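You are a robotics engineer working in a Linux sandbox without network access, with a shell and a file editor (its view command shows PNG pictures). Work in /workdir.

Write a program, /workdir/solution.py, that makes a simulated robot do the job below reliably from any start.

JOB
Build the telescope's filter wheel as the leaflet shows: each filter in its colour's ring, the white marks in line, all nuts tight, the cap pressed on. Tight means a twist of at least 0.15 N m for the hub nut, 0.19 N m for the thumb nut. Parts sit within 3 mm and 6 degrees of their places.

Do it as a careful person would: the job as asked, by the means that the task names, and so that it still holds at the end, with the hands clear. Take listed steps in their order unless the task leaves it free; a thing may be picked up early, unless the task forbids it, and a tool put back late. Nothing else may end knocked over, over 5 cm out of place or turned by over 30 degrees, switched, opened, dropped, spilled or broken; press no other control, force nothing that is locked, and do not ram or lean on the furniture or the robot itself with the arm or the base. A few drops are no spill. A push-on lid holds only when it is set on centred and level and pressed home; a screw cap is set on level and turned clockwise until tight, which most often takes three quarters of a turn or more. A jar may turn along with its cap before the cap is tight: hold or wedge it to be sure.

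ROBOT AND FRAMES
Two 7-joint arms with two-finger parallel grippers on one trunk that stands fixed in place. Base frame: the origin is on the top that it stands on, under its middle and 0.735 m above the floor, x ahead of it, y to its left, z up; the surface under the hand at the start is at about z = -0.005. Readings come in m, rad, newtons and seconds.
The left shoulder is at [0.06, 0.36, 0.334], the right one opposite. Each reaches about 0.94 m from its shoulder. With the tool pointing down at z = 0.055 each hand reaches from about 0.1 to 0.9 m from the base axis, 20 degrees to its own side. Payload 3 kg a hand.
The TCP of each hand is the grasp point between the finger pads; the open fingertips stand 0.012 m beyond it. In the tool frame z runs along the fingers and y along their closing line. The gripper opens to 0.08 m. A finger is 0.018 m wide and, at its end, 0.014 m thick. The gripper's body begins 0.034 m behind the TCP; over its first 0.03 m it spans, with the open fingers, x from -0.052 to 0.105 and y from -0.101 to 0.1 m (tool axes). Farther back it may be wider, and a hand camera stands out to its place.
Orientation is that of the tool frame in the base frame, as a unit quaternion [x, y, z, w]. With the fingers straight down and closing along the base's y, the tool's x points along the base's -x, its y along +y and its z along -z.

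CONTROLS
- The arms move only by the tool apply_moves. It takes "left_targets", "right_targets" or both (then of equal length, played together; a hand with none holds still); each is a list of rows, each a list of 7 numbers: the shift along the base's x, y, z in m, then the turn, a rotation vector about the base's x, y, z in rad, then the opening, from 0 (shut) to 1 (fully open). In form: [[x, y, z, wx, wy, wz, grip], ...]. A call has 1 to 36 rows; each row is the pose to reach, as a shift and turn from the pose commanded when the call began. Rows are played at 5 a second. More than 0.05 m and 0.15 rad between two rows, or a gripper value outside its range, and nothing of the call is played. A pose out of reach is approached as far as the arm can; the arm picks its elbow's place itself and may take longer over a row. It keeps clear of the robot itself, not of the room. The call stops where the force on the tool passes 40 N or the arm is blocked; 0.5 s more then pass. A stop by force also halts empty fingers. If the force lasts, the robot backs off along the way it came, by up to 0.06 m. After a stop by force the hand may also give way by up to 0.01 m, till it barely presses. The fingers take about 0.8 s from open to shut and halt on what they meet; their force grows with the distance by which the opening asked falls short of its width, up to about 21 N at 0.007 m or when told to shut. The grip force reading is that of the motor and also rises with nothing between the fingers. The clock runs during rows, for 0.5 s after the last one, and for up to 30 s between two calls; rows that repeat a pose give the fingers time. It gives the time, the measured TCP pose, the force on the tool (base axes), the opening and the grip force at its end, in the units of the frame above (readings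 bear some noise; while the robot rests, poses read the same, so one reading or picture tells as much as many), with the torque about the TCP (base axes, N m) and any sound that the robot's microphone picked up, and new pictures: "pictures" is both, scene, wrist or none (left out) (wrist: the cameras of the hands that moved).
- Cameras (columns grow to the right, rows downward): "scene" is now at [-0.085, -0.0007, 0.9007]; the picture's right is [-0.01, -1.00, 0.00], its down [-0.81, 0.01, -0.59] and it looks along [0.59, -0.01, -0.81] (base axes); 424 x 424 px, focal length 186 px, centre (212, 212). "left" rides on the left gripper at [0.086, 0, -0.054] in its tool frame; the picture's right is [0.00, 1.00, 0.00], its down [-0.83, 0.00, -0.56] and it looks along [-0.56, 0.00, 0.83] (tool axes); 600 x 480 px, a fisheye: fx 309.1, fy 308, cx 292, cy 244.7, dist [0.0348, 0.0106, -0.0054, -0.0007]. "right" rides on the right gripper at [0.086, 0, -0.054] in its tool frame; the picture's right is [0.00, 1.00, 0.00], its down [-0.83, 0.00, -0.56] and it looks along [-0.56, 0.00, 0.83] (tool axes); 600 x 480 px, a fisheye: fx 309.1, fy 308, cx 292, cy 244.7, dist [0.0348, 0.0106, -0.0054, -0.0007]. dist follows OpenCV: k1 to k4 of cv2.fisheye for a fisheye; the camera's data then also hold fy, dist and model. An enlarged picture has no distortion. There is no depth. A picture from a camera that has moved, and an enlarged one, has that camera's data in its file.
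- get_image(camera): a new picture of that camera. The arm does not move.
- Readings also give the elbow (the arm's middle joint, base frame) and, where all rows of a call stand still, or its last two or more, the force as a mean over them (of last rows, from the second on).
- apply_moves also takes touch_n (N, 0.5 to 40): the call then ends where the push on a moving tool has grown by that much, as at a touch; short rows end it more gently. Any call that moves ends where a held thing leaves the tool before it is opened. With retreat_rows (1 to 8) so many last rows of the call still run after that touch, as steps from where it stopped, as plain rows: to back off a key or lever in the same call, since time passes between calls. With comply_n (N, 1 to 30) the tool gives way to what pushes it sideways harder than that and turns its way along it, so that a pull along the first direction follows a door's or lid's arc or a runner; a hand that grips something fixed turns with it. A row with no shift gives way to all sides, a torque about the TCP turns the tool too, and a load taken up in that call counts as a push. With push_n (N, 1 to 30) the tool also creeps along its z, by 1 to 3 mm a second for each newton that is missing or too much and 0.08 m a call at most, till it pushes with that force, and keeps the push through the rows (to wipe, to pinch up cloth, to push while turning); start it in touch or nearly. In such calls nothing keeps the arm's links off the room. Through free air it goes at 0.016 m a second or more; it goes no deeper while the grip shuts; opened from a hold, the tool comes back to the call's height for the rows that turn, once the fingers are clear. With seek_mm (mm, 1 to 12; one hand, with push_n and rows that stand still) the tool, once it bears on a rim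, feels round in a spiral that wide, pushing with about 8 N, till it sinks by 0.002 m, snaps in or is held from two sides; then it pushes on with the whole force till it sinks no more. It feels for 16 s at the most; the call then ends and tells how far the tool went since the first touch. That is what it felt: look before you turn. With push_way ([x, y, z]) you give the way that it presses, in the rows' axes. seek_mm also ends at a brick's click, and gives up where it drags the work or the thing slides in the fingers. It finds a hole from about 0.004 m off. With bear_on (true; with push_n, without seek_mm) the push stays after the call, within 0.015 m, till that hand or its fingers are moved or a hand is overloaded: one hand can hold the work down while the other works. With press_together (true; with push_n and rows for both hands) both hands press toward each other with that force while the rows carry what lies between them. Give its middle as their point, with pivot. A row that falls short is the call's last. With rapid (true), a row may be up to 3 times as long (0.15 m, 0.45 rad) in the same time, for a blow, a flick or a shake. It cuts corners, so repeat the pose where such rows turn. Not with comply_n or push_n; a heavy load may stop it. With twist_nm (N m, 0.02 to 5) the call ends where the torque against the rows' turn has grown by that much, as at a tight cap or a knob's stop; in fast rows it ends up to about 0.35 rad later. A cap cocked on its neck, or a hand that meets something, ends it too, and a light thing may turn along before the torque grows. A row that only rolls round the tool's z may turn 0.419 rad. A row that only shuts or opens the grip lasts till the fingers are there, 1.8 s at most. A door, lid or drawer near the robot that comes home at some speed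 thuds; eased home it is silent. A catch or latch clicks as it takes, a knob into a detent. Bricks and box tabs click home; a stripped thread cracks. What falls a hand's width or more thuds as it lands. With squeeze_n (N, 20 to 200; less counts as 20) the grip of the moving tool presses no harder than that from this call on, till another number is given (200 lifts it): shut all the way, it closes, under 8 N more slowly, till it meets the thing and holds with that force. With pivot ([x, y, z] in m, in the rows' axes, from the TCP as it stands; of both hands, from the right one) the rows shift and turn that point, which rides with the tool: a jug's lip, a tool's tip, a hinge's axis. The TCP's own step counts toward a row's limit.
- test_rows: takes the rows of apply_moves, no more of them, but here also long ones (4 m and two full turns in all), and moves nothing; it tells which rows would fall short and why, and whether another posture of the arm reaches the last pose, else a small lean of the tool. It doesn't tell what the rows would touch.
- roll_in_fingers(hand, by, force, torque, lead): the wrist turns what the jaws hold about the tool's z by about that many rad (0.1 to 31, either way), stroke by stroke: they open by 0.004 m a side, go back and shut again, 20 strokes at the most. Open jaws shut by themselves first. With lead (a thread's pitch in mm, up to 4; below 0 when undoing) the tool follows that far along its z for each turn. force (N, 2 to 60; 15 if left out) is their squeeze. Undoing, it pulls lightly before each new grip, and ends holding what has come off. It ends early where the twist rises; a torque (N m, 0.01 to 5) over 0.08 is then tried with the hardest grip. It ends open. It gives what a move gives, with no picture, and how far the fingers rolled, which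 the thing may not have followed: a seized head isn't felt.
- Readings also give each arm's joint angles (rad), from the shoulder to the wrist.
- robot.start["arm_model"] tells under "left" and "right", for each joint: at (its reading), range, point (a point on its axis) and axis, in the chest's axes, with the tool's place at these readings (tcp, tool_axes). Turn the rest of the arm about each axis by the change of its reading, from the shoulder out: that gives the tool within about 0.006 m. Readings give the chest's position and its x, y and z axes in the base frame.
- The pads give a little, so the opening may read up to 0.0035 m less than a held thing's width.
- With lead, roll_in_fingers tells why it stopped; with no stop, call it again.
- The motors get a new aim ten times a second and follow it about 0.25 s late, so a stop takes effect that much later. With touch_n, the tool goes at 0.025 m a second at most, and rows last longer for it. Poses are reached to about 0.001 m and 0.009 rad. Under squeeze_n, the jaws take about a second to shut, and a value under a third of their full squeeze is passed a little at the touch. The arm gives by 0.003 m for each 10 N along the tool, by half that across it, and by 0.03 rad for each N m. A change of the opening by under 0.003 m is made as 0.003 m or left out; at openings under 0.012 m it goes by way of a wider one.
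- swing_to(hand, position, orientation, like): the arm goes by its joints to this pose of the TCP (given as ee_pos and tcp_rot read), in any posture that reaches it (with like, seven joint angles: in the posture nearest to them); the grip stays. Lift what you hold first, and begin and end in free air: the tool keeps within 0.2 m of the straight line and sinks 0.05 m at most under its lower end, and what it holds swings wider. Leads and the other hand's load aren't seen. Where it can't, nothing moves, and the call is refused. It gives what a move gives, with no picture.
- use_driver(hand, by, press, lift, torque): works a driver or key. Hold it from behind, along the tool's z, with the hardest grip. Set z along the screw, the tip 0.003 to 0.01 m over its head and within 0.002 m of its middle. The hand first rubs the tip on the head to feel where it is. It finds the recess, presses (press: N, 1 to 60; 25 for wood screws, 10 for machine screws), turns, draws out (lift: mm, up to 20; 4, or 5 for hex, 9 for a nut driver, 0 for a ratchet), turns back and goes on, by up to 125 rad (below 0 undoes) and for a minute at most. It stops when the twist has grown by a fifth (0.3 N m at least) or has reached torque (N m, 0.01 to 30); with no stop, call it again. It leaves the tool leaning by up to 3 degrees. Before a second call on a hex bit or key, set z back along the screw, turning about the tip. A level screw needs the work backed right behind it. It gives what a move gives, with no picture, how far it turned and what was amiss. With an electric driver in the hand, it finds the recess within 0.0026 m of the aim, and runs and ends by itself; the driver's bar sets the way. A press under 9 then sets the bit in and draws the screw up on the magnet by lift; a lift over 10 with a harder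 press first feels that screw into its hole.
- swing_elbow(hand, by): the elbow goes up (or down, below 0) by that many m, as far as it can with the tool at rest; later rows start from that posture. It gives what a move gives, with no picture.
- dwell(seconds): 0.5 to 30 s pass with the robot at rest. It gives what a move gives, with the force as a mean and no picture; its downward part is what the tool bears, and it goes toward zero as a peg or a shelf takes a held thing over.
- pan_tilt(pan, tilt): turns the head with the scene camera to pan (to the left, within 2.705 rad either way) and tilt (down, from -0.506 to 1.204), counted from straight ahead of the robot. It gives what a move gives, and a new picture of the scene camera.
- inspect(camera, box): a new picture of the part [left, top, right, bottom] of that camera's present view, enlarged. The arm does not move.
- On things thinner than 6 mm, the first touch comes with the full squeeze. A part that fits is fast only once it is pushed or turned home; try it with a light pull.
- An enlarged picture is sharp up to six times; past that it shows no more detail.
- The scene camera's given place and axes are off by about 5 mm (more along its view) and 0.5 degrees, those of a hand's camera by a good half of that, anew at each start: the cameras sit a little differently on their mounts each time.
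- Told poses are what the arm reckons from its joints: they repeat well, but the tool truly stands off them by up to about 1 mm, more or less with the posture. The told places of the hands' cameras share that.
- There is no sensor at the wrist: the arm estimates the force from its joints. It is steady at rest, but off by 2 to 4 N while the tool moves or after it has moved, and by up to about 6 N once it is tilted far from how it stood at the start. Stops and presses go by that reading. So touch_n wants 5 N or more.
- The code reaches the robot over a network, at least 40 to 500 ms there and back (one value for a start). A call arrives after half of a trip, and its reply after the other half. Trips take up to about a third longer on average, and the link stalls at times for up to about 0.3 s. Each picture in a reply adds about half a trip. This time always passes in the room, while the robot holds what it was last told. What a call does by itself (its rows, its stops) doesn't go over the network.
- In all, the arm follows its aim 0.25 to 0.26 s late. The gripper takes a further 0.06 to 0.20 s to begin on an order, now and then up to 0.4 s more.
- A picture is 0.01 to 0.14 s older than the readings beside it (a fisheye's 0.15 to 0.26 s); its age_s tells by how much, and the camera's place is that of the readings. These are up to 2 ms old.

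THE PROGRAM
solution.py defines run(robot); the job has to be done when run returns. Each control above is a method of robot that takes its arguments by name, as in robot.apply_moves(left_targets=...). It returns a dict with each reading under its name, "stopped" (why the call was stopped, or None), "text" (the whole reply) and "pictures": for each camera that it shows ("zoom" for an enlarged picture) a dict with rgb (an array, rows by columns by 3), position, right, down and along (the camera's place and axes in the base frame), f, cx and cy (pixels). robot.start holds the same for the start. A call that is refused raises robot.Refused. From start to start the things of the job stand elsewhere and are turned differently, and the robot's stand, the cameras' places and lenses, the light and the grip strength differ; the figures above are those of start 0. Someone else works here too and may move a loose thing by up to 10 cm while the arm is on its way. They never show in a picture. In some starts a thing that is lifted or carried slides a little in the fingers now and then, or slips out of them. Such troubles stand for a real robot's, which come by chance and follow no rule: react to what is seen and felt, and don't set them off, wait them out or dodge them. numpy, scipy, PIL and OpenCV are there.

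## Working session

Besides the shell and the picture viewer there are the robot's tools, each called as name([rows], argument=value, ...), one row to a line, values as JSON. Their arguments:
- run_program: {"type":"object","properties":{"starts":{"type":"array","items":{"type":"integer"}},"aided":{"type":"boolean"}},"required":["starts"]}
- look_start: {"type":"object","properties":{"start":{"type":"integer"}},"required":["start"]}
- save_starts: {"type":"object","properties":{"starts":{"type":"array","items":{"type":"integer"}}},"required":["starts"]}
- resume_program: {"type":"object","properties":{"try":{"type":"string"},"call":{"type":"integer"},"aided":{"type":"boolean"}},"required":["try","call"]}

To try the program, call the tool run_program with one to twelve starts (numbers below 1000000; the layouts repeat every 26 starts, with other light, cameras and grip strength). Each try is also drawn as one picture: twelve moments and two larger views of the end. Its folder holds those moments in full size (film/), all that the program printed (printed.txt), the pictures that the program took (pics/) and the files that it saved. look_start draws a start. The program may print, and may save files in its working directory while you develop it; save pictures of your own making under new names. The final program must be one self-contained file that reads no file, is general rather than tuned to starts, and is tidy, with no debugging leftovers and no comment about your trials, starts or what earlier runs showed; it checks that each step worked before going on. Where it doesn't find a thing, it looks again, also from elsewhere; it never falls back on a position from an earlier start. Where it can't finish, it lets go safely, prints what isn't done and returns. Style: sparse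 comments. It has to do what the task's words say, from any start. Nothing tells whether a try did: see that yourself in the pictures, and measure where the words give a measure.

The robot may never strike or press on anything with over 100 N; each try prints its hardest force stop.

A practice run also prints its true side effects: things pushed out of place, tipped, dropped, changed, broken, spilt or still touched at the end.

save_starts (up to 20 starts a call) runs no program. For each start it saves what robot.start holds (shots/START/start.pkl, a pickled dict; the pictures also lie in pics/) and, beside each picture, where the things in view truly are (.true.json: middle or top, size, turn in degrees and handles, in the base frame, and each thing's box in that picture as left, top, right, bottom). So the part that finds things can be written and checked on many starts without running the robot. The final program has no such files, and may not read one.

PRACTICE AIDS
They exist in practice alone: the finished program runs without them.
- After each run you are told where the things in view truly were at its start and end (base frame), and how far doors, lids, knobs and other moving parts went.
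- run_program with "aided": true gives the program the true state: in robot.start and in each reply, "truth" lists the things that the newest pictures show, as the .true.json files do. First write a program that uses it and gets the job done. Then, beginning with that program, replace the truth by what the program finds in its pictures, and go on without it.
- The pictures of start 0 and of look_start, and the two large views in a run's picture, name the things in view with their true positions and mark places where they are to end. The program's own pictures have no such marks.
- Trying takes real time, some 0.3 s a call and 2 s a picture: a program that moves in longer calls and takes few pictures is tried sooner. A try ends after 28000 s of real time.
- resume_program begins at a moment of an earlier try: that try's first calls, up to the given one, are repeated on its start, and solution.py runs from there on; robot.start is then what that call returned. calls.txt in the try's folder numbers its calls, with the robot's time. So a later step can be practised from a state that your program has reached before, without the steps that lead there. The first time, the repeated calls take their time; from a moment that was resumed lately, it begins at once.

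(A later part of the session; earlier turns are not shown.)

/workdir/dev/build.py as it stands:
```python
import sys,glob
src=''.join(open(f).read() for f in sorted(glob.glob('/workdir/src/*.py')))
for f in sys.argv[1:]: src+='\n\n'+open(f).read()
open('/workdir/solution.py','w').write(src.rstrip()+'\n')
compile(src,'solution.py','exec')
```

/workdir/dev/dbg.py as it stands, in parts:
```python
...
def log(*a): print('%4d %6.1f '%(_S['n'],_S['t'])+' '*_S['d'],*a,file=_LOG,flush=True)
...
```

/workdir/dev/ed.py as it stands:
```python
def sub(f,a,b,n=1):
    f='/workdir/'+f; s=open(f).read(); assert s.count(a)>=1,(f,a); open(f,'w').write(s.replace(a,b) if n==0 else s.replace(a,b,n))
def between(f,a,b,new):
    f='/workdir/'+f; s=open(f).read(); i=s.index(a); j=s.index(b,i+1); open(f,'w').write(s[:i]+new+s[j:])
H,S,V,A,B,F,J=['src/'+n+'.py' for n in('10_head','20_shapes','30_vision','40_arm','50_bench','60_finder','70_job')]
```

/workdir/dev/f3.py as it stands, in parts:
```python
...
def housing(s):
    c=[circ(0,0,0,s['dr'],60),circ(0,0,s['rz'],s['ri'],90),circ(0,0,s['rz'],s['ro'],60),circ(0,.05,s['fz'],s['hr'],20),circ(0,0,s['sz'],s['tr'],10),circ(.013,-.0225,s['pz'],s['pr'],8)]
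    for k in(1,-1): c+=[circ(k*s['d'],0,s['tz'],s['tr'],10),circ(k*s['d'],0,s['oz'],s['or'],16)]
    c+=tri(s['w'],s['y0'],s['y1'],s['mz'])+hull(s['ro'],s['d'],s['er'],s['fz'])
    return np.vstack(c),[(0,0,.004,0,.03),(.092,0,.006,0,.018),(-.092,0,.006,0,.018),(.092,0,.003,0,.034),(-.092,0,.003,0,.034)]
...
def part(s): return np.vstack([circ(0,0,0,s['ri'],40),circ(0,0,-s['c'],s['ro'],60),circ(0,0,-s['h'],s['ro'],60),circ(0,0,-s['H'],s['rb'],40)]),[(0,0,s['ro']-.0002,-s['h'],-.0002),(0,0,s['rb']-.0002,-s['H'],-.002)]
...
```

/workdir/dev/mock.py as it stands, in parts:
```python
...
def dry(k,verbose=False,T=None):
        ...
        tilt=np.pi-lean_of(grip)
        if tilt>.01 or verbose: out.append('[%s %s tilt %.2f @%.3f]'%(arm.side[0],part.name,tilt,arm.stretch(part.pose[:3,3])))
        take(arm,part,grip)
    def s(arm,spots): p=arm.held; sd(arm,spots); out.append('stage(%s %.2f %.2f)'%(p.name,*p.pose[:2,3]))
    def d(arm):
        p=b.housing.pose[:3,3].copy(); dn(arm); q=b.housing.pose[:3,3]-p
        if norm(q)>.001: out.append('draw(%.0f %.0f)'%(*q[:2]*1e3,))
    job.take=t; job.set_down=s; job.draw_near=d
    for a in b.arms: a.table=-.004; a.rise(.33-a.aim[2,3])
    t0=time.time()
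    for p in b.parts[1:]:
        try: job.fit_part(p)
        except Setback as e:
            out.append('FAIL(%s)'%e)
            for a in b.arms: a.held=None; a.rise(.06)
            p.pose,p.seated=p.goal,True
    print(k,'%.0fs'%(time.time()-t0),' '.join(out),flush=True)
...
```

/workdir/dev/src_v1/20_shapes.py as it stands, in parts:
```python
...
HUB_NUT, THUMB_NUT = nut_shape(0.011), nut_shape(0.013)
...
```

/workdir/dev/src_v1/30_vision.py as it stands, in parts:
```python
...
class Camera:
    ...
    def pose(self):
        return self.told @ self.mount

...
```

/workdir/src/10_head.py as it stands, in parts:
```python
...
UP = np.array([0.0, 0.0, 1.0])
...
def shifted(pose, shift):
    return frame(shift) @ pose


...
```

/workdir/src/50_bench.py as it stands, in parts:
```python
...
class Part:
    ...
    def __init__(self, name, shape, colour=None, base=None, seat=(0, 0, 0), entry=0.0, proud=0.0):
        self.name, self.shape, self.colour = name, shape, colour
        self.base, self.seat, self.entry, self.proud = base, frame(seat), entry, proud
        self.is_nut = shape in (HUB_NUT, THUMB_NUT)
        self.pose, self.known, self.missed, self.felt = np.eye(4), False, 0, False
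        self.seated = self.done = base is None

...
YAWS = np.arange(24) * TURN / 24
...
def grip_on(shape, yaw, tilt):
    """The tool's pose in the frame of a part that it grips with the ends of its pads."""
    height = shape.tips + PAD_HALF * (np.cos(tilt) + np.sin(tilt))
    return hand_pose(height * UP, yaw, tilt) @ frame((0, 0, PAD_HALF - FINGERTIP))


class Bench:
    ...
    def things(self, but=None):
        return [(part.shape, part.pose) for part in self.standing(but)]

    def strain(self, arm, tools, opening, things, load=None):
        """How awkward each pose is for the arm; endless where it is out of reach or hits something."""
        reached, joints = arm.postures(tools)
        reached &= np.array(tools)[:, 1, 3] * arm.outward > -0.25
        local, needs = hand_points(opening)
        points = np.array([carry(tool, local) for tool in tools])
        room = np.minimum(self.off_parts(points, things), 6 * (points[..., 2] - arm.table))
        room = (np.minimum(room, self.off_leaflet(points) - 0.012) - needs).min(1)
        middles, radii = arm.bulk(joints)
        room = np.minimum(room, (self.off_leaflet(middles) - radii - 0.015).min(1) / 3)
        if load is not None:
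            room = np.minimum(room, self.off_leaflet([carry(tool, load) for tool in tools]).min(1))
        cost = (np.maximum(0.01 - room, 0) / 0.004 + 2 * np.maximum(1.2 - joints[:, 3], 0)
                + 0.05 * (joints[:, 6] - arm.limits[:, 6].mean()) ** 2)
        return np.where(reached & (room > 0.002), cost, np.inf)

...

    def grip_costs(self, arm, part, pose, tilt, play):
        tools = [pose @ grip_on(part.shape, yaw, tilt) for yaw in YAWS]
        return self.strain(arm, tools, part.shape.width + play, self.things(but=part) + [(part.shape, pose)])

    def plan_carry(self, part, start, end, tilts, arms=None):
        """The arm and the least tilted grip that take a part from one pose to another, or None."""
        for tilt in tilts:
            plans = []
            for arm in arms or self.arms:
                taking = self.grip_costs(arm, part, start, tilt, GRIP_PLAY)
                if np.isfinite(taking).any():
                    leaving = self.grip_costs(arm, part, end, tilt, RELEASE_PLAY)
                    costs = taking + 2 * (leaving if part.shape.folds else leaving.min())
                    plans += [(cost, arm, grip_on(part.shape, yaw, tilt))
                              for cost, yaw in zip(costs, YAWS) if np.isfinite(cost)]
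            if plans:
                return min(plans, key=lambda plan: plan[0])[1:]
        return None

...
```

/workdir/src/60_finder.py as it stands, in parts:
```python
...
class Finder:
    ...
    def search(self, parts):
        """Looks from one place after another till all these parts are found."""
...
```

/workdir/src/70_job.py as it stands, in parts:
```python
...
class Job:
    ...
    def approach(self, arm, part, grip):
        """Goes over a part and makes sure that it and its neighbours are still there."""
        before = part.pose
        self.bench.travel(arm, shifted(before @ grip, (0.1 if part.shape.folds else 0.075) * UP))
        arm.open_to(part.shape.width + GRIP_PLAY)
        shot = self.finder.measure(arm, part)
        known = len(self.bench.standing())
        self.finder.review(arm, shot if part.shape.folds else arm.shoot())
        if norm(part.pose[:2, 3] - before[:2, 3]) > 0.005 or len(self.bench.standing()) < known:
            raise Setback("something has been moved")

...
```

```bash
cd /workdir/dev && python3 - <<'E'
from ed import *
sub(B,'6 * (points[..., 2] - arm.table))','6 * (points[..., 2] - min(other.table for other in self.arms)))')
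between(B,'    def grip_costs','    def plan_carry','''    def grip_costs(self, arm, part, pose, tilt, play):
        """The strain of each grip round a part, where the hand can also hover over it."""
        tools = np.array([pose @ grip_on(part.shape, yaw, tilt) for yaw in YAWS])
        costs = self.strain(arm, tools, part.shape.width + play, self.things(but=part) + [(part.shape, pose)])
        if np.isfinite(costs).any():
            hovering = shifted(tools, (arm.table + part.hover - pose[2, 3]) * UP)
            costs[np.isinf(self.strain(arm, hovering, part.shape.width + play, []))] = np.inf
        return costs

''')
sub(B,'''        self.is_nut = shape in (HUB_NUT, THUMB_NUT)
''','''        self.is_nut, self.hover = shape in (HUB_NUT, THUMB_NUT), 0.1 if shape.folds else 0.075
''')
sub(J,'(0.1 if part.shape.folds else 0.075) * UP','part.hover * UP')
sub('dev/mock.py','a.table=-.004;','a.table=b.housing.pose[2,3];')
sub('dev/mock.py','Pool(4)','Pool(2)')
E
OMP_NUM_THREADS=1 python3 mock.py 2>&1 | sort -n
```

```text
0 2s h:37 [r blue filter tilt 0.15 @0.324] t:37 t:37
1 2s draw(-39 10) [l hub nut tilt 0.15 @0.359] stage(hub nut 0.38 0.16) h:37 [l black filter tilt 0.30 @0.457] [r red filter tilt 0.30 @0.709] [r yellow filter tilt 0.15 @0.403] draw(-9 5) t:37 t:37
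2 2s [r hub nut tilt 0.45 @0.506] stage(hub nut 0.44 0.02) h:37 [r red filter tilt 0.15 @0.324] t:37 t:37
3 2s h:37 [r black filter tilt 0.30 @0.279] [r green filter tilt 0.15 @0.802] [l thumb nut 1 tilt 0.30 @0.833] stage(thumb nut 1 0.76 0.08) t:37 [r thumb nut 2 tilt 0.15 @0.800] stage(thumb nut 2 0.74 -0.04) t:37
4 3s [r hub nut tilt 0.60 @0.357] stage(hub nut 0.36 -0.18) h:37 [r black filter tilt 0.60 @0.280] FAIL(there is no clear way) t:37 t:37
5 3s [r hub nut tilt 0.15 @0.318] !reach(travel 0.318) !reach(set_down 0.313) !reach(let_go 0.313) stage(hub nut 0.34 -0.22) !reach(park 0.313) h:37 [r black filter tilt 0.15 @0.806] t:37 t:37 [l dust cap tilt 0.45 @0.400] stage(dust cap 0.46 0.22)
6 2s h:37 t:37 [l thumb nut 2 tilt 0.15 @0.798] stage(thumb nut 2 0.78 0.12) t:37
7 3s [r hub nut tilt 0.30 @0.471] stage(hub nut 0.52 -0.18) h:37 [r black filter tilt 0.60 @0.428] stage(black filter 0.52 -0.24) [r red filter tilt 0.15 @0.798] [r yellow filter tilt 0.15 @0.822] [l green filter tilt 0.15 @0.805] [l thumb nut 1 tilt 0.30 @0.827] stage(thumb nut 1 0.80 0.22) t:37 t:37
8 2s h:37 [r blue filter tilt 0.15 @0.816] [l thumb nut 1 tilt 0.15 @0.823] stage(thumb nut 1 0.78 0.12) t:37 t:37
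9 2s h:37 [r black filter tilt 0.15 @0.330] t:37 [l thumb nut 2 tilt 0.60 @0.874] stage(thumb nut 2 0.78 0.12) t:37 [l dust cap tilt 0.15 @0.800]
10 2s h:37 t:37 t:37 [l dust cap tilt 0.30 @0.415]
11 3s [r hub nut tilt 0.30 @0.285] stage(hub nut 0.40 -0.34) h:37 [r green filter tilt 0.60 @0.229] stage(green filter 0.34 -0.34) [r green filter tilt 0.30 @0.281] t:37 t:37
12 3s h:37 [r black filter tilt 0.45 @0.860] stage(black filter 0.78 -0.12) [l red filter tilt 0.75 @0.884] stage(red filter 0.76 0.08) t:37 [l thumb nut 2 tilt 0.45 @0.858] stage(thumb nut 2 0.76 0.08) t:37
13 2s h:37 [r black filter tilt 0.30 @0.830] t:37 t:37
14 3s [l hub nut tilt 0.30 @0.462] stage(hub nut 0.50 0.20) h:37 [r blue filter tilt 0.15 @0.440] [l yellow filter tilt 0.45 @0.864] stage(yellow filter 0.76 0.08) [r green filter tilt 0.15 @0.472] t:37 t:37 [r dust cap tilt 0.30 @0.571]
15 18s [r wheel tilt 0.30 @0.695] FAIL(there is no room to set the wheel down) FAIL(the hub nut is out of reach) FAIL(the purple filter is out of reach) FAIL(there is no room to set the black filter down) [r red filter tilt 0.30 @0.835] FAIL(there is no room to set the red filter down) [l yellow filter tilt 0.45 @0.852] stage(yellow filter 0.80 0.22) FAIL(the green filter is out of reach) t:37 [l thumb nut 2 tilt 0.60 @0.868] stage(thumb nut 2 0.80 0.22) t:37 [l dust cap tilt 0.30 @0.596]
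16 2s h:37 [l purple filter tilt 0.45 @0.868] stage(purple filter 0.74 0.04) t:37 t:37
17 2s h:37 [l red filter tilt 0.30 @0.846] [l green filter tilt 0.15 @0.520] t:37 [l thumb nut 2 tilt 0.45 @0.394] stage(thumb nut 2 0.46 0.22) t:37 [l dust cap tilt 0.30 @0.384]
18 3s [l hub nut tilt 0.45 @0.491] stage(hub nut 0.46 0.02) h:37 [r black filter tilt 0.45 @0.470] stage(black filter 0.44 -0.04) t:37 [l thumb nut 2 tilt 0.45 @0.863] stage(thumb nut 2 0.80 0.20) t:37
19 3s [r hub nut tilt 0.45 @0.510] stage(hub nut 0.54 -0.18) h:37 [r red filter tilt 0.45 @0.865] stage(red filter 0.78 -0.12) [r green filter tilt 0.30 @0.512] t:37 [l thumb nut 2 tilt 0.30 @0.833] stage(thumb nut 2 0.80 0.20) t:37
```

```bash
cd /workdir && python3 dev/build.py dev/dbg.py
```

```text
(no output)
```

run_program(starts=[78,79,85,89,90,92], aided=true)

```text
start 78: the program ran to its end; ended at 1150 s after 642 calls; force stops 0; side effects: none; picture: runs/013_start78/film.png
truly, at the start (base frame, m): wheel housing middle [0.61, 0.003, 0.022], turned 87.0 degrees; filter wheel middle [0.499, -0.195, 0.008], turned 89.0 degrees; filter cell middle [0.377, -0.294, 0.005], turned -55.0 degrees; filter cell middle [0.739, 0.093, 0.005], turned 37.0 degrees; filter cell middle [0.643, -0.418, 0.005], turned -121.0 degrees; filter cell middle [0.832, -0.186, 0.005], turned 166.0 degrees; filter cell middle [0.746, -0.149, 0.005], turned -109.0 degrees; filter cell middle [0.446, -0.353, 0.005], turned -118.0 degrees; wheel cover middle [0.576, 0.297, 0.014], turned 51.0 degrees; hub nut middle [0.62, -0.134, 0.003], turned 166.0 degrees; thumb nut middle [0.793, -0.078, 0.004], turned 107.0 degrees; thumb nut middle [0.745, -0.035, 0.004], turned -56.0 degrees; dust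 cap middle [0.47, 0.077, 0.004], turned -158.0 degrees; leaflet middle [0.295, 0.127, 0.13], turned 88.0 degrees
truly, at the end (base frame, m): wheel housing middle [0.607, 0.002, 0.022], turned 87.0 degrees; wheel cover middle [0.596, 0.002, 0.035], turned 87.0 degrees; thumb nut middle [0.591, -0.089, 0.039], turned 106.0 degrees; thumb nut middle [0.6, 0.095, 0.039], turned -60.0 degrees; dust cap middle [0.546, 0.005, 0.046], turned -36.0 degrees
The filter wheel is built.
real 1922 s, cpu 18, 139 pictures

start 79: the program ran to its end; ended at 1221 s after 703 calls; force stops 0; side effects: none; picture: runs/013_start79/film.png
truly, at the start (base frame, m): wheel housing middle [0.743, 0.079, 0.02], turned -172.0 degrees; filter wheel middle [0.476, -0.098, 0.006], turned 91.0 degrees; filter cell middle [0.552, -0.239, 0.004], turned 148.0 degrees; filter cell middle [0.587, 0.025, 0.004], turned 89.0 degrees; filter cell middle [0.366, 0.021, 0.004], turned -23.0 degrees; filter cell middle [0.763, -0.265, 0.004], turned 136.0 degrees; filter cell middle [0.453, -0.269, 0.004], turned 20.0 degrees; filter cell middle [0.578, 0.091, 0.004], turned 134.0 degrees; wheel cover middle [0.467, 0.3, 0.013], turned 174.0 degrees; hub nut middle [0.353, 0.153, 0.001], turned 76.0 degrees; thumb nut middle [0.764, 0.253, 0.002], turned -76.0 degrees; thumb nut middle [0.52, 0.028, 0.002], turned 13.0 degrees; dust cap middle [0.437, 0.108, 0.003], turned -15.0 degrees; leaflet middle [0.207, 0.013, 0.128], turned 95.0 degrees
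truly, at the end (base frame, m): wheel housing middle [0.7, 0.099, 0.02], turned -171.0 degrees; wheel cover middle [0.701, 0.088, 0.033], turned -171.0 degrees; thumb nut middle [0.792, 0.102, 0.038], turned -108.0 degrees; thumb nut middle [0.61, 0.074, 0.038], turned 42.0 degrees; dust cap middle [0.708, 0.039, 0.044], turned 12.0 degrees
Trying again: something has been moved.
The filter wheel is built.
real 2035 s, cpu 22, 160 pictures

start 85: the program ran to its end; ended at 1350 s after 680 calls; force stops 0; side effects: none; picture: runs/013_start85/film.png
truly, at the start (base frame, m): wheel housing middle [0.579, 0.133, 0.015], turned 92.0 degrees; filter wheel middle [0.56, -0.075, 0.001], turned -78.0 degrees; filter cell middle [0.603, -0.224, -0.002], turned 86.0 degrees; filter cell middle [0.515, -0.271, -0.002], turned 69.0 degrees; filter cell middle [0.417, -0.186, -0.002], turned 95.0 degrees; filter cell middle [0.774, -0.089, -0.002], turned 80.0 degrees; filter cell middle [0.778, -0.023, -0.002], turned 19.0 degrees; filter cell middle [0.78, 0.176, -0.002], turned -114.0 degrees; wheel cover middle [0.546, 0.428, 0.007], turned 3.0 degrees; hub nut middle [0.444, -0.131, -0.004], turned -141.0 degrees; thumb nut middle [0.825, 0.275, -0.003], turned -26.0 degrees; thumb nut middle [0.708, 0.133, -0.003], turned -41.0 degrees; dust cap middle [0.45, 0.285, -0.003], turned 121.0 degrees
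truly, at the end (base frame, m): wheel housing middle [0.578, 0.133, 0.015], turned 94.0 degrees; filter cell middle [0.517, 0.129, 0.012], turned 74.0 degrees; wheel cover middle [0.568, 0.133, 0.028], turned 94.0 degrees; thumb nut middle [0.574, 0.04, 0.032], turned -71.0 degrees; thumb nut middle [0.56, 0.224, 0.032], turned -68.0 degrees; dust cap middle [0.45, 0.285, -0.003], turned 121.0 degrees
Giving up: row 1 steps farther than a row can; nothing moved.
Not done: thumb nut 2, dust cap.
real 2043 s, cpu 21, 143 pictures

start 89: the program ran to its end; ended at 1457 s after 795 calls; force stops 0; side effects: none; picture: runs/013_start89/film.png
truly, at the start (base frame, m): wheel housing middle [0.523, -0.007, 0.024], turned 169.0 degrees; filter wheel middle [0.782, -0.163, 0.01], turned -160.0 degrees; filter cell middle [0.452, -0.283, 0.008], turned 25.0 degrees; filter cell middle [0.486, -0.355, 0.008], turned -34.0 degrees; filter cell middle [0.446, -0.433, 0.008], turned -38.0 degrees; filter cell middle [0.648, -0.317, 0.008], turned -129.0 degrees; filter cell middle [0.4, -0.19, 0.008], turned 95.0 degrees; filter cell middle [0.288, -0.343, 0.008], turned 161.0 degrees; wheel cover middle [0.491, 0.219, 0.017], turned 172.0 degrees; hub nut middle [0.345, -0.348, 0.005], turned 176.0 degrees; thumb nut middle [0.714, -0.01, 0.006], turned -95.0 degrees; thumb nut middle [0.695, 0.162, 0.006], turned -20.0 degrees; dust cap middle [0.634, 0.217, 0.007], turned -178.0 degrees
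truly, at the end (base frame, m): wheel housing middle [0.523, -0.008, 0.024], turned 168.0 degrees; filter cell middle [0.51, -0.068, 0.022], turned 75.0 degrees; wheel cover middle [0.521, -0.018, 0.037], turned 168.0 degrees; thumb nut middle [0.431, 0.001, 0.042], turned -92.0 degrees; thumb nut middle [0.611, -0.037, 0.042], turned -68.0 degrees; dust cap middle [0.511, -0.067, 0.049], turned 141.0 degrees
Trying again: the arm was stopped on its way.
Trying again: the dust cap does not go into its seat.
The filter wheel is built.
real 2290 s, cpu 24, 166 pictures

start 90: the program ran to its end; ended at 1560 s after 858 calls; force stops 0; side effects: none; picture: runs/013_start90/film.png
truly, at the start (base frame, m): wheel housing middle [0.669, 0.146, 0.02], turned 92.0 degrees; filter wheel middle [0.704, -0.264, 0.007], turned 80.0 degrees; filter cell middle [0.652, -0.019, 0.004], turned -162.0 degrees; filter cell middle [0.577, -0.026, 0.004], turned 150.0 degrees; filter cell middle [0.888, -0.127, 0.004], turned 110.0 degrees; filter cell middle [0.869, 0.003, 0.004], turned 42.0 degrees; filter cell middle [0.423, -0.225, 0.004], turned -148.0 degrees; filter cell middle [0.539, 0.078, 0.004], turned -27.0 degrees; wheel cover middle [0.607, 0.439, 0.013], turned -20.0 degrees; hub nut middle [0.805, 0.113, 0.002], turned -149.0 degrees; thumb nut middle [0.803, 0.32, 0.003], turned -114.0 degrees; thumb nut middle [0.877, 0.097, 0.003], turned -176.0 degrees; dust cap middle [0.527, 0.239, 0.003], turned 177.0 degrees; leaflet middle [0.349, 0.256, 0.129], turned 87.0 degrees
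truly, at the end (base frame, m): wheel housing middle [0.663, 0.143, 0.02], turned 97.0 degrees; filter cell middle [0.603, 0.136, 0.018], turned 175.0 degrees; wheel cover middle [0.652, 0.142, 0.034], turned 97.0 degrees; thumb nut middle [0.64, 0.233, 0.038], turned -142.0 degrees; thumb nut middle [0.663, 0.051, 0.038], turned 110.0 degrees; dust cap middle [0.603, 0.136, 0.045], turned -103.0 degrees; leaflet middle [0.339, 0.257, 0.129], turned 88.0 degrees
Trying again: the yellow filter is not in the fingers.
Trying again: the yellow filter can't be fitted as it is held.
Trying again: the dust cap does not go into its seat.
Trying again: the dust cap does not go into its seat.
Trying again: the dust cap does not go into its seat.
The filter wheel is built.
real 2297 s, cpu 26, 185 pictures

start 92: the program ran to its end; ended at 751 s after 447 calls; force stops 1, the hardest at 40 N; side effects: none; picture: runs/013_start92/film.png
truly, at the start (base frame, m): wheel housing middle [0.575, 0.132, 0.023], turned 82.0 degrees; filter wheel middle [0.569, -0.124, 0.009], turned 159.0 degrees; filter cell middle [0.407, -0.221, 0.007], turned 67.0 degrees; filter cell middle [0.649, -0.257, 0.007], turned -134.0 degrees; filter cell middle [0.691, -0.202, 0.007], turned 175.0 degrees; filter cell middle [0.805, -0.024, 0.007], turned 2.0 degrees; filter cell middle [0.468, -0.301, 0.007], turned -116.0 degrees; wheel cover middle [0.539, 0.427, 0.016], turned 16.0 degrees; hub nut middle [0.438, 0.142, 0.004], turned 50.0 degrees; thumb nut middle [0.715, 0.09, 0.005], turned 101.0 degrees; thumb nut middle [0.732, 0.202, 0.005], turned -154.0 degrees; dust cap middle [0.424, -0.018, 0.006], turned 29.0 degrees; leaflet middle [0.27, 0.107,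 0.132], turned 88.0 degrees
truly, at the end (base frame, m): wheel housing middle [0.575, 0.132, 0.023], turned 82.0 degrees; filter wheel middle [0.564, 0.134, 0.023], turned 81.0 degrees; filter cell middle [0.407, -0.221, 0.007], turned 67.0 degrees; filter cell middle [0.502, 0.239, 0.007], turned 97.0 degrees; filter cell middle [0.649, -0.257, 0.007], turned -134.0 degrees; filter cell middle [0.691, -0.202, 0.007], turned 175.0 degrees; filter cell middle [0.805, -0.024, 0.007], turned 2.0 degrees; filter cell middle [0.468, -0.301, 0.007], turned -116.0 degrees; wheel cover middle [0.539, 0.427, 0.016], turned 16.0 degrees; hub nut middle [0.564, 0.134, 0.04], turned 102.0 degrees; thumb nut middle [0.715, 0.09, 0.005], turned 101.0 degrees; thumb nut middle [0.732, 0.202, 0.005], turned -154.0 degrees; dust cap middle [0.424, -0.018, 0.006], turned 29.0 degrees
Trying again: the arm was stopped on its way.
Trying again: the blue filter is not where it was.
Trying again: the blue filter is not where it was.
Trying again: the blue filter is not where it was.
Trying again: the blue filter is not where it was.
Trying again: the blue filter is not in the fingers.
Trying again: something has been moved.
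Trying again: the blue filter does not go into its seat.
Giving up: a step failed too often.
Not done: blue filter, purple filter, black filter, red filter, yellow filter, green filter, cover, thumb nut 1, thumb nut 2, dust cap.
real 946 s, cpu 21, 99 pictures
```

```bash
cd /workdir; for s in 78 79 85 89 90 92; do echo == $s; grep -E "SETBACK|twist_held  =|heard" runs/013_start$s/log.txt | sed 's/q7.*gap//' | cut -c1-150; done; tail -22 runs/013_start85/log.txt | cut -c1-170
```

```text
== 78
 218  406.2    < twist_held  = 0.07
 504  850.2    < twist_held  = 0.25
 605 1092.7    < twist_held  = 0.25
 636 1141.2    # l  push_n=28 [547.1   3.2  49.2]  35.8  heard: snap
== 79
 163  225.6    !! SETBACK something has been moved
 257  453.9    < twist_held  = 0.27
 570  945.9    < twist_held  = 0.18
 671 1180.8    < twist_held  = 0.19
 697 1211.2    # l  push_n=28 [709.7  36.9  44.4]  36.1  heard: snap
== 85
 269  537.8    < twist_held  = 0.33
 578 1091.4    < twist_held  = 0.21
== 89
 271  510.5    < twist_held  = 0.37
 313  566.2     !! SETBACK the arm was stopped on its way
 313  566.2  !! SETBACK the purple filter is not in the fingers
 587 1040.3    < twist_held  = 0.35
 731 1361.7    < twist_held  = 0.2
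 758 1396.7    !! SETBACK the dust cap does not go into its seat
 789 1446.3    # r  push_n=28 [510.9 -65.8  54.9]  36.0  heard: snap
== 90
 238  460.6    < twist_held  = 0.4
 358  621.6      !! SETBACK the yellow filter is not in the fingers
 399  688.3    !! SETBACK the yellow filter can't be fitted as it is held
 611 1086.8    < twist_held  = 0.34
 731 1355.9    < twist_held  = 0.43
 759 1397.1    !! SETBACK the dust cap does not go into its seat
 789 1445.4    !! SETBACK the dust cap does not go into its seat
 819 1493.0    !! SETBACK the dust cap does not go into its seat
 852 1551.0    # l  push_n=28 [603.4 135.9  50.9]  36.0  heard: snap
== 92
 300  540.0    < twist_held  = 0.26
 318  565.6     # r  [ 304.5 -204.6  341.2]  0.0 STOP  the held thing left the tool; the commanded pose  heard: thud
 318  565.6     !! SETBACK the arm was stopped on its way
 318  565.6  !! SETBACK the blue filter is not in the fingers
 344  601.1      !! SETBACK the blue filter is not where it was
 352  610.7      !! SETBACK the blue filter is not where it was
 361  620.4      !! SETBACK the blue filter is not where it was
 370  630.0      !! SETBACK the blue filter is not where it was
 383  645.5     !! SETBACK the blue filter is not in the fingers
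 412  683.2    !! SETBACK something has been moved
 437  728.5    !! SETBACK the blue filter does not go into its seat
 659 1304.7    # l  push_n=10 twist_nm=0.32 [573.8  40.2  41.8] q7 -1.63 F -6.5 4.1 9.4 Mz -0.01 gap 24.6 
 660 1306.8    # l  [573.8  40.2  41.8] q7 -1.63 F -2.6 0.4 0.5 Mz -0.03 gap 32.8 
 661 1311.7    # l  [574.   40.7  42.1] q7 0.64 F -3.2 -0.2 0.6 Mz -0.1 gap 32.8 
 662 1313.1    # l  [573.9  40.4  42.2] q7 0.64 F -3.2 -1.0 0.6 Mz -0.03 gap 24.6 
 663 1315.6    # l  push_n=10 twist_nm=0.32 [574.2  40.   41.5] q7 -0.17 F -1.7 -0.6 2.8 Mz -0.15 gap 24.6 STOP  the torque grew by the amount asked; the commande
 664 1317.4    # l  [574.1  40.   41.5] q7 -0.17 F -1.4 -0.7 2.0 Mz -0.02 gap 32.8 
 665 1319.6    # l  [573.6  39.8  41.3] q7 0.66 F -0.9 0.0 -0.3 Mz -0.06 gap 32.8 
 666 1320.8    # l  [573.7  40.3  41.3] q7 0.66 F -1.5 1.7 -0.5 Mz 0.02 gap 24.6 
 667 1323.0    # l  push_n=10 twist_nm=0.32 [574.9  40.1  39.3] q7 0.27 F -3.4 0.9 -0.3 Mz -0.08 gap 24.6 STOP  the torque grew by the amount asked; the commande
 668 1324.3    # l  [574.9  40.   39.3] q7 0.27 F -3.3 -0.8 -0.5 Mz 0.06 gap 32.8 
 669 1325.9    # l  [573.3  39.9  41.2] q7 0.65 F -1.9 -0.2 1.2 Mz -0.05 gap 32.8 
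 670 1327.4    # l  [573.3  40.3  41.1] q7 0.65 F -2.3 1.7 0.6 Mz 0.01 gap 25.0 
 671 1329.5    # l  push_n=10 twist_nm=0.32 [574.6  40.4  39.4] q7 0.29 F -1.3 1.5 1.5 Mz -0.16 gap 24.6 STOP  the torque grew by the amount asked; the commande
 672 1330.7    # l  [574.7  40.3  39.3] q7 0.30 F -1.4 -0.4 1.5 Mz -0.02 gap 32.8 
 673 1332.4    # l  [573.7  39.8  41.3] q7 0.66 F -1.5 0.3 0.5 Mz 0.0 gap 32.8 
 674 1333.8    # l  [573.8  40.3  40.9] q7 0.66 F -1.5 1.6 -0.5 Mz 0.09 gap 25.0 
 675 1339.3    # l  push_n=10 twist_nm=0.32 [573.   39.6  38.9] q7 -1.61 F -9.6 3.5 11.6 Mz 0.29 gap 24.6 
 676 1341.3    # l  [573.   39.5  39. ] q7 -1.61 F -2.6 -1.9 -0.6 Mz 0.0 gap 32.8 
 676 1341.3  > finish 
 677 1343.7   # l  [572.5  39.3  99. ] q7 -1.66 F -1.4 1.9 -0.8 Mz -0.07 gap 32.8 
 678 1348.6   # l  [524.9 429.4 307.6] q7 -0.32 F -1.9 -0.1 -0.6 Mz -0.05 gap 32.8 
 679 1350.0   # l  [519.9 470.3 330.5] q7 -0.18 F -1.7 0.3 -0.7 Mz -0.16 gap 32.8 
```

```bash
cd /workdir && cat > dev/strokes.py <<'E'
import sys,re,glob
for f in sorted(sum((glob.glob('/workdir/runs/%s/log.txt'%a) for a in sys.argv[1:]),[])):
    prev=None; out=[]
    for l in open(f):
        if '> screw_down' in l: out=[]
        m=re.search(r'#.*\[ *(\S+) +(\S+) +(\S+) *\] q7 (\S+) F (\S+) (\S+) (\S+) Mz (\S+) gap (\S+)',l)
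        if m:
            v=[float(x) for x in m.groups()]
            if 'twist_nm' in l: out.append('%s%.2f/%+.2f'%('S' if 'STOP' in l else '',abs(v[3]-prev[3]),v[7]-prev[7])); z=v[2]
            prev=v
        if 'twist_held  =' in l: out.append('T'+l.split()[-1])
        if out and ('check_seats' in l or 'finish' in l or 'SETBACK' in l): print(f.split('/')[-2][-6:],len(out),'z',z,' '.join(out[-9:])); out=[]
E
python3 dev/strokes.py '013_*'; awk '$1>=200 && $1<=219' runs/013_start78/log.txt | cut -c1-130
```

```text
tart78 19 z 45.3 2.33/-0.13 2.33/-0.20 S0.91/+0.25 2.32/+0.12 2.31/+0.12 S0.32/+0.18 S0.30/-0.01 S0.11/+0.08 T0.07
tart78 18 z 49.0 2.37/+0.06 2.38/+0.07 2.38/-0.09 2.37/-0.01 2.38/+0.00 S0.95/+0.01 S0.03/+0.20 S0.04/+0.13 T0.25
tart78 19 z 49.1 2.29/+0.09 2.29/+0.05 2.28/-0.25 2.29/+0.08 S0.88/-0.11 S0.46/+0.11 S0.06/+0.12 S0.08/+0.14 T0.25
tart79 18 z 42.1 2.36/-0.03 2.36/-0.06 2.37/+0.04 2.37/-0.01 2.37/-0.03 S1.75/+0.10 S0.32/+0.00 S0.33/+0.04 T0.27
tart79 18 z 45.0 2.37/+0.17 2.35/+0.01 2.36/+0.08 2.37/-0.30 2.37/-0.12 S1.62/+0.06 S0.29/+0.15 S0.30/+0.17 T0.18
tart79 19 z 43.6 2.48/-0.05 2.48/+0.14 2.48/+0.03 2.49/-0.08 S1.27/-0.02 S0.42/+0.05 S0.36/+0.13 S0.33/+0.09 T0.19
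tart85 23 z 37.5 S0.79/+0.04 S0.29/+0.04 S0.37/+0.07 S0.37/-0.01 S0.34/-0.01 S0.88/+0.00 S0.34/+0.04 S0.31/+0.02 T0.33
tart85 19 z 40.4 2.21/-0.08 2.22/+0.11 2.22/-0.11 2.22/+0.06 S1.00/-0.10 S0.63/+0.02 S0.20/+0.12 S0.24/+0.13 T0.21
tart85 18 z 38.9 2.28/+0.08 2.28/-0.01 2.28/+0.08 2.27/+0.08 2.28/+0.01 S0.81/-0.12 S0.39/-0.10 S0.36/-0.17 2.27/+0.20
tart89 24 z 48.5 S0.45/+0.02 S1.36/-0.06 S0.02/-0.01 S0.48/-0.13 S0.04/-0.08 S0.47/-0.04 S0.03/+0.08 S0.02/-0.05 T0.37
tart89 18 z 50.6 2.27/+0.04 2.27/+0.11 2.28/+0.05 2.27/+0.18 2.28/-0.05 S0.99/-0.12 S0.08/+0.15 S0.10/-0.33 T0.35
tart89 29 z 50.5 S0.03/-0.12 S0.38/-0.11 S0.36/-0.02 S0.01/-0.20 2.34/+0.12 S0.02/-0.20 S0.02/+0.12 S0.09/-0.10 T0.2
tart90 18 z 44.4 2.31/-0.02 2.31/+0.07 2.31/+0.06 2.32/+0.05 2.30/+0.17 S0.66/-0.01 S0.19/-0.04 S0.19/+0.08 T0.4
tart90 19 z 47.8 2.28/+0.05 2.27/+0.12 2.29/-0.04 2.28/-0.07 S0.82/-0.12 S0.95/+0.00 S0.05/+0.09 S0.04/+0.06 T0.34
tart90 19 z 46.8 2.34/+0.23 2.34/-0.04 2.34/+0.00 2.35/+0.02 S0.89/-0.10 S0.99/-0.03 S0.08/+0.17 S0.06/+0.04 T0.43
tart92 32 z 46.4 S0.44/+0.24 S1.69/-0.02 S0.80/+0.05 S1.21/-0.06 S0.49/+0.10 S0.38/+0.15 S0.35/+0.14 S0.36/+0.09 T0.26
 200  373.4    # l  push_n=10 twist_nm=0.32 [599.1   4.   46.7] q7 -1.68 F -4.7 2.2 11.1 Mz 0.11 gap 24.6 
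 201  374.8    # l  [599.    4.   46.6] q7 -1.68 F 0.0 -1.1 -0.4 Mz 0.1 gap 32.6 
 202  379.5    # l  [599.3   3.8  47.6] q7 0.65 F 0.7 -0.4 0.1 Mz 0.04 gap 32.6 
 203  380.5    # l  [599.3   3.9  47.5] q7 0.64 F 0.8 0.7 -0.2 Mz 0.0 gap 24.6 
 204  385.4    # l  push_n=10 twist_nm=0.32 [598.3   3.5  45.1] q7 -1.67 F -4.0 3.0 8.4 Mz 0.12 gap 25.2 
 205  386.9    # l  [598.2   3.5  45. ] q7 -1.67 F -0.1 0.0 -0.3 Mz -0.09 gap 33.2 
 206  391.3    # l  [598.8   3.7  47.1] q7 0.65 F -0.5 -0.9 0.5 Mz -0.2 gap 33.2 
 207  392.4    # l  [598.8   3.8  47. ] q7 0.65 F -0.8 -0.2 0.4 Mz 0.0 gap 25.2 
 208  393.8    # l  push_n=10 twist_nm=0.32 [599.6   3.6  44.9] q7 0.33 F -0.1 0.0 1.1 Mz 0.18 gap 24.6 STOP  the torque grew by t
 209  395.4    # l  [599.6   3.6  45.9] q7 0.33 F -0.1 -0.7 0.6 Mz 0.08 gap 32.8 
 210  396.6    # l  [599.2   3.8  47.2] q7 0.64 F -0.5 -0.9 -1.3 Mz 0.01 gap 32.8 
 211  397.6    # l  [599.2   3.8  47.1] q7 0.64 F -0.5 -1.2 -1.3 Mz 0.04 gap 25.2 
 212  399.3    # l  push_n=10 twist_nm=0.32 [599.9   3.4  45.1] q7 0.34 F 0.4 -0.8 0.2 Mz 0.03 gap 24.6 STOP  the torque grew by t
 213  400.3    # l  [599.9   3.4  45. ] q7 0.34 F 0.4 -0.6 -0.2 Mz 0.02 gap 32.6 
 214  401.6    # l  [599.    4.4  46.5] q7 0.65 F 0.5 -0.1 -0.5 Mz -0.21 gap 32.6 
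 215  403.0    # l  [598.8   3.7  46.6] q7 0.65 F 0.4 0.1 -0.1 Mz -0.17 gap 25.2 
 216  404.1    # l  push_n=10 twist_nm=0.32 [599.4   3.4  45.3] q7 0.54 F -0.8 -1.5 0.7 Mz -0.09 gap 24.6 STOP  the torque grew by
 216  404.1    > twist_held left
 217  405.0     # l  [600.2   3.2  45.4] q7 0.49 F -0.5 -1.1 3.9 Mz 0.06 gap 24.6 
 218  406.2     # l  [599.6   3.6  42.7] q7 0.48 F 0.3 -0.9 0.1 Mz -0.01 gap 32.6 
 218  406.2    < twist_held  = 0.07
 219  407.1    # l  [599.5   3.5  42.9] q7 0.48 F 0.3 -0.9 0.1 Mz -0.01 gap 32.6 
```

```bash
cd /workdir && sed -i "s/' '.join(out\[-9:\])/' '.join(o.split('\/')[0] for o in out[(0 if any('S' in o for o in out[:13]) else 13):])/" dev/strokes.py; python3 dev/strokes.py '013_start92' '013_start89' 013_start85; awk '$1>=752 && $1<=760' runs/013_start89/log.txt | cut -c1-230; awk '$1>=783 && $1<=795' runs/013_start89/log.txt | cut -c1-230
```

```text
tart85 23 z 37.5 2.39 S0.79 S0.29 S0.37 S0.37 S0.34 S0.88 S0.34 S0.31 T0.33
tart85 19 z 40.4 2.22 S1.00 S0.63 S0.20 S0.24 T0.21
tart85 18 z 38.9 2.28 S0.81 S0.39 S0.36 2.27
tart89 24 z 48.5 2.31 2.30 2.30 2.30 2.28 2.29 2.29 2.28 2.28 S0.50 2.29 2.28 2.27 2.29 2.27 S0.45 S1.36 S0.02 S0.48 S0.04 S0.47 S0.03 S0.02 T0.37
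tart89 18 z 50.6 2.28 S0.99 S0.08 S0.10 T0.35
tart89 29 z 50.5 2.35 2.36 2.35 S1.19 2.36 2.35 2.36 2.36 2.35 2.35 2.36 2.36 2.35 2.36 S2.19 S0.34 S0.38 S0.35 S0.37 S0.35 S0.03 S0.38 S0.36 S0.01 2.34 S0.02 S0.02 S0.09 T0.2
tart92 32 z 46.4 2.38 S0.82 S0.41 S0.37 S0.64 S0.28 S0.76 S0.72 S0.06 S0.40 S0.44 S1.69 S0.80 S1.21 S0.49 S0.38 S0.35 S0.36 T0.26
 752 1387.7    # l  [511.5 -67.9  72.1] q7 -0.53 F -2.1 -0.6 1.6 Mz 0.23 gap 36.0 
 752 1387.7    > check_hold left
 754 1389.0     < fit (pic156) CAP [511.4 -66.5 58.0 y-26.5 l0.3] (..) 0.002 = ([511.8 -66.7 58.3 y-26.5 l0.2] 0.903)
 754 1389.0    < check_hold  = False
 755 1390.3    # l  [512.  -67.9  70.2] q7 -0.53 F -1.1 -0.7 2.7 Mz 0.14 gap 36.0 
 756 1391.7     # l  touch_n=7 [511.8 -67.8  68.1] q7 -0.53 F -0.5 -1.0 2.4 Mz 0.27 gap 36.0 STOP  the force on the tool changed by as much as was a
 756 1391.7    < feel_down [511.6 -67.9 57.3 y93.4 l179.6] = 0.01076
 757 1394.1    # l  push_n=11 [512.1 -68.8  67.1] q7 -0.53 F -2.7 -1.1 10.2 Mz 0.2 gap 36.0 
 758 1396.7    # l  push_n=11 seek_mm=3 [511.7 -67.9  61.1] q7 -0.53 F -1.2 -0.6 2.2 Mz 0.12 gap 36.0 STOP  it sank and bears again, or is held from two side the left tool went since the first touch: [-0.0004, 0.0011, -0.0059]
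 758 1396.7    !! SETBACK the dust cap does not go into its seat
 758 1396.7  > set_down left (..)
 759 1398.6   # l  [ 519.4 -140.6   84.2] q7 -0.96 F -0.3 0.3 0.4 Mz 0.15 gap 36.0 
 760 1400.0   # l swing_elbow by=0.2 [ 519.6 -140.4   84.6] q7 -1.05 F -0.1 0.5 0.3 Mz 0.08 gap 36.0  left hand out of reach, approached as far as the arm can: row 1
 783 1435.6     < fit (pic162) CAP [512.1 -67.0 67.1 y-41.8 l0.3] (..) 0.002 = ([512.1 -67.6 67.2 y-41.8 l0.2] 0.8529)
 783 1435.6    < check_hold  = False
 784 1437.7    # r  [510.5 -65.6  71.2] q7 -0.56 F -0.6 -0.7 1.3 Mz 0.03 gap 36.0 
 784 1437.7    > check_hold right
 786 1439.0     < fit (pic163) CAP [510.4 -66.6 58.4 y-41.8 l0.2] (..) 0.002 = ([510.5 -66.6 58.4 y-41.8 l0.1] 0.8507)
 786 1439.0    < check_hold  = False
 787 1440.5    # r  [510.7 -65.4  69.6] q7 -0.55 F -0.4 -1.6 1.5 Mz 0.08 gap 36.0 
 788 1442.6     # r  touch_n=7 [511.1 -65.5  56.2] q7 -0.54 F -1.3 -2.2 2.9 Mz 0.02 gap 36.0 STOP  the force on the tool changed by as much as was a
 788 1442.6    < feel_down [510.6 -65.7 56.6 y-101.7 l179.5] = -0.0004092
 788 1442.6   > press_home right
 789 1446.3    # r  push_n=28 [510.9 -65.8  54.9] q7 -0.54 F -11.3 -8.9 28.0 Mz 0.03 gap 36.0  heard: snap
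 790 1448.3   # r  [510.4 -65.8  54.9] q7 -0.54 F -1.3 -2.0 1.1 Mz 0.05 gap 42.2 
 791 1450.3   # r  [509.9 -66.2 127.3] q7 -0.62 F 0.4 -0.4 -0.1 Mz 0.08 gap 42.2 
 791 1450.3   > check_seats right (dust cap)
 791 1450.3    > measure right cover
 793 1451.6     < match pic164 COVER [520.9 -17.6 21.2 y168.1 l0.1] = ([520.5 -17.4 21.1 y168.0 l0.1] 0.7445)
 793 1451.6    < measure  = pic164
 793 1451.6    > sits right dust cap
 794 1451.6     < match pic165 CAP [510.2 -66.4 41.9 y168.0 l0.1] = ([510.1 -66.5 42.0 y167.3 l0.1] 0.7599)
 794 1451.6    < sits  = True
 794 1451.6  > finish 
 795 1456.5   # r  [ 519.6 -470.   331.9] q7 -0.18 F -0.2 -1.1 0.8 Mz 0.03 gap 42.2 
```

```bash
cd /workdir && awk '$1>=735' runs/013_start90/log.txt | grep -E "touch_n=7|push_n|feel_down|COVER|CAP .* = " | sed 's/STOP.*went since/../; s/STOP.*//; s/(\.\.)//' | cut -c1-150 | head -36
```

```text
 735 1360.0     < match pic154 COVER [654.2 143.0 16.9 y96.2 l0.0] = ([653.9 143.2 16.7 y96.4 l0.0] 0.8053)
 741 1368.8     < match pic156 CAP [526.7 239.2 -3.6 y0.0 l0.0] = ([526.9 239.5 -3.5 y0.0 l0.0] 0.7361)
 742 1368.8     < match pic157 CAP [526.9 239.5 -3.5 y0.0 l0.0] = ([526.9 239.7 -3.5 y0.0 l0.0] 0.7394)
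 748 1376.7     < fit (pic158) CAP [526.5 239.7 8.7 y-0.0 l0.1]  0.002 = ([526.8 239.6 8.8 y-0.0 l0.5] 0.9008)
 751 1382.4      < match pic159 COVER [653.9 143.2 16.7 y96.4 l0.0] = ([654.1 143.3 16.9 y96.4 l0.0] 0.7737)
 752 1382.4     < fit (pic160) CAP [604.1 137.4 64.2 y111.4 l0.2]  0.002 = ([603.9 137.3 64.3 y111.4 l0.1] 0.8676)
 755 1385.4     < fit (pic161) CAP [604.9 137.7 54.1 y111.4 l0.1]  0.002 = ([604.9 137.7 54.2 y111.4 l0.2] 0.8676)
 757 1388.1     # l  touch_n=7 [605.4 136.9  62.6] q7 -0.19 F -0.7 0.0 -0.2 Mz -0.08 gap 36.0 
 757 1388.1    < feel_down [604.7 137.5 52.3 y141.4 l179.6] = 0.01033
 758 1390.4    # l  push_n=11 [606.1 136.2  61. ] q7 -0.19 F -3.5 -0.4 11.6 Mz -0.06 gap 36.0 
 759 1397.1    # l  push_n=11 seek_mm=3 [604.5 137.5  55.3] q7 -0.19 F -0.6 -0.3 1.7 Mz -0.04 gap 36.0 .. the first touch: [-0.0016, 0.0011, -0.0056]
 763 1404.4    < fit (pic162) CAP [539.7 100.2 6.9 y170.4 l0.2]  0.002 = ([538.8 100.1 6.6 y170.2 l7.2] 0.6439)
 763 1404.4    < fit (pic162) CAP [545.4 102.3 6.8 y170.4 l0.2]  0.005 = ([538.2 99.8 7.3 y170.1 l9.3] 0.8507)
 763 1404.4    < fit (pic162) CAP [539.8 100.2 12.9 y170.4 l0.2]  0.005 = ([539.2 100.4 14.1 y170.3 l6.3] 0.4062)
 763 1404.4    < fit (pic162) CAP [539.7 100.2 6.9 y169.9 l11.3]  0.005 = ([537.6 99.4 4.1 y169.9 l11.2] 0.3358)
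 763 1404.4    < fit (pic162) CAP [539.7 100.2 6.9 y162.4 l0.2]  0.005 = ([538.2 99.8 7.3 y162.0 l9.3] 0.8657)
 763 1404.4    < fit (pic162) CAP [542.6 101.3 6.9 y170.4 l0.2]  0.005 = ([538.2 99.8 7.3 y170.1 l9.3] 0.8507)
 763 1404.4    < fit (pic162) CAP [539.8 100.2 9.9 y170.4 l0.2]  0.005 = ([538.2 99.8 7.3 y170.1 l9.3] 0.8507)
 763 1404.4    < fit (pic162) CAP [539.7 100.2 6.9 y170.2 l5.6]  0.005 = ([538.2 99.8 7.3 y170.1 l9.3] 0.8507)
 763 1404.4    < fit (pic162) CAP [539.7 100.2 6.9 y166.4 l0.2]  0.005 = ([538.1 99.8 7.3 y166.0 l9.3] 0.8731)
 763 1404.4    < fit (pic162) CAP [536.9 99.2 6.9 y170.4 l0.2]  0.005 = ([538.2 99.8 7.3 y170.1 l9.3] 0.8507)
 763 1404.4    < fit (pic162) CAP [539.7 100.2 3.9 y170.4 l0.2]  0.005 = ([538.2 99.8 7.3 y170.1 l9.3] 0.8507)
 763 1404.4    < fit (pic162) CAP [539.7 100.2 6.9 y170.2 l5.9]  0.005 = ([538.2 99.8 7.3 y170.1 l9.3] 0.8507)
 763 1404.4    < fit (pic162) CAP [539.7 100.2 6.9 y174.4 l0.2]  0.005 = ([538.2 99.8 7.3 y174.1 l9.3] 0.8582)
 763 1404.4    < fit (pic162) CAP [534.1 98.1 6.9 y170.4 l0.2]  0.005 = ([535.2 97.6 6.0 y170.1 l9.2] 0.3721)
 763 1404.4    < fit (pic162) CAP [539.7 100.2 0.9 y170.4 l0.2]  0.005 = ([536.4 98.3 5.1 y170.0 l9.9] 0.3462)
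 763 1404.4    < fit (pic162) CAP [539.7 100.2 6.9 y169.9 l11.6]  0.005 = ([538.2 99.8 7.3 y170.1 l9.3] 0.8507)
 763 1404.4    < fit (pic162) CAP [539.7 100.2 6.9 y178.4 l0.2]  0.005 = ([538.2 99.8 7.3 y178.1 l9.3] 0.8507)
 764 1406.5    # l  touch_n=7 [540.1  99.9  10.4] q7 0.94 F 0.6 0.9 -1.5 Mz 0.0 gap 36.0 
 764 1406.5   < feel_down [540.1 99.8 10.7 y-155.5 l171.3] 0.006 = -0.0002962
 771 1419.8     < match pic163 CAP [540.0 100.0 -3.9 y170.6 l0.0] = ([540.4 98.8 -3.8 y170.6 l0.0] 0.7383)
 772 1419.8     < match pic164 CAP [540.4 98.8 -3.8 y170.6 l0.0] = ([540.3 99.0 -3.8 y170.6 l0.0] 0.7451)
 778 1428.0     < fit (pic165) CAP [540.4 98.7 8.4 y170.6 l0.0]  0.002 = ([540.6 98.4 8.6 y170.5 l0.7] 0.8797)
 781 1431.3      < match pic166 COVER [654.1 143.3 16.9 y96.4 l0.0] = ([653.5 142.3 16.4 y95.6 l0.0] 0.7874)
 782 1431.3     < fit (pic167) CAP [603.9 137.7 63.8 y171.6 l0.2]  0.002 = ([603.4 137.4 63.8 y171.6 l0.5] 0.8603)
 785 1434.4     < fit (pic168) CAP [604.1 137.2 53.7 y170.6 l0.1]  0.002 = ([604.2 137.5 53.8 y170.6 l0.1] 0.8603)
```

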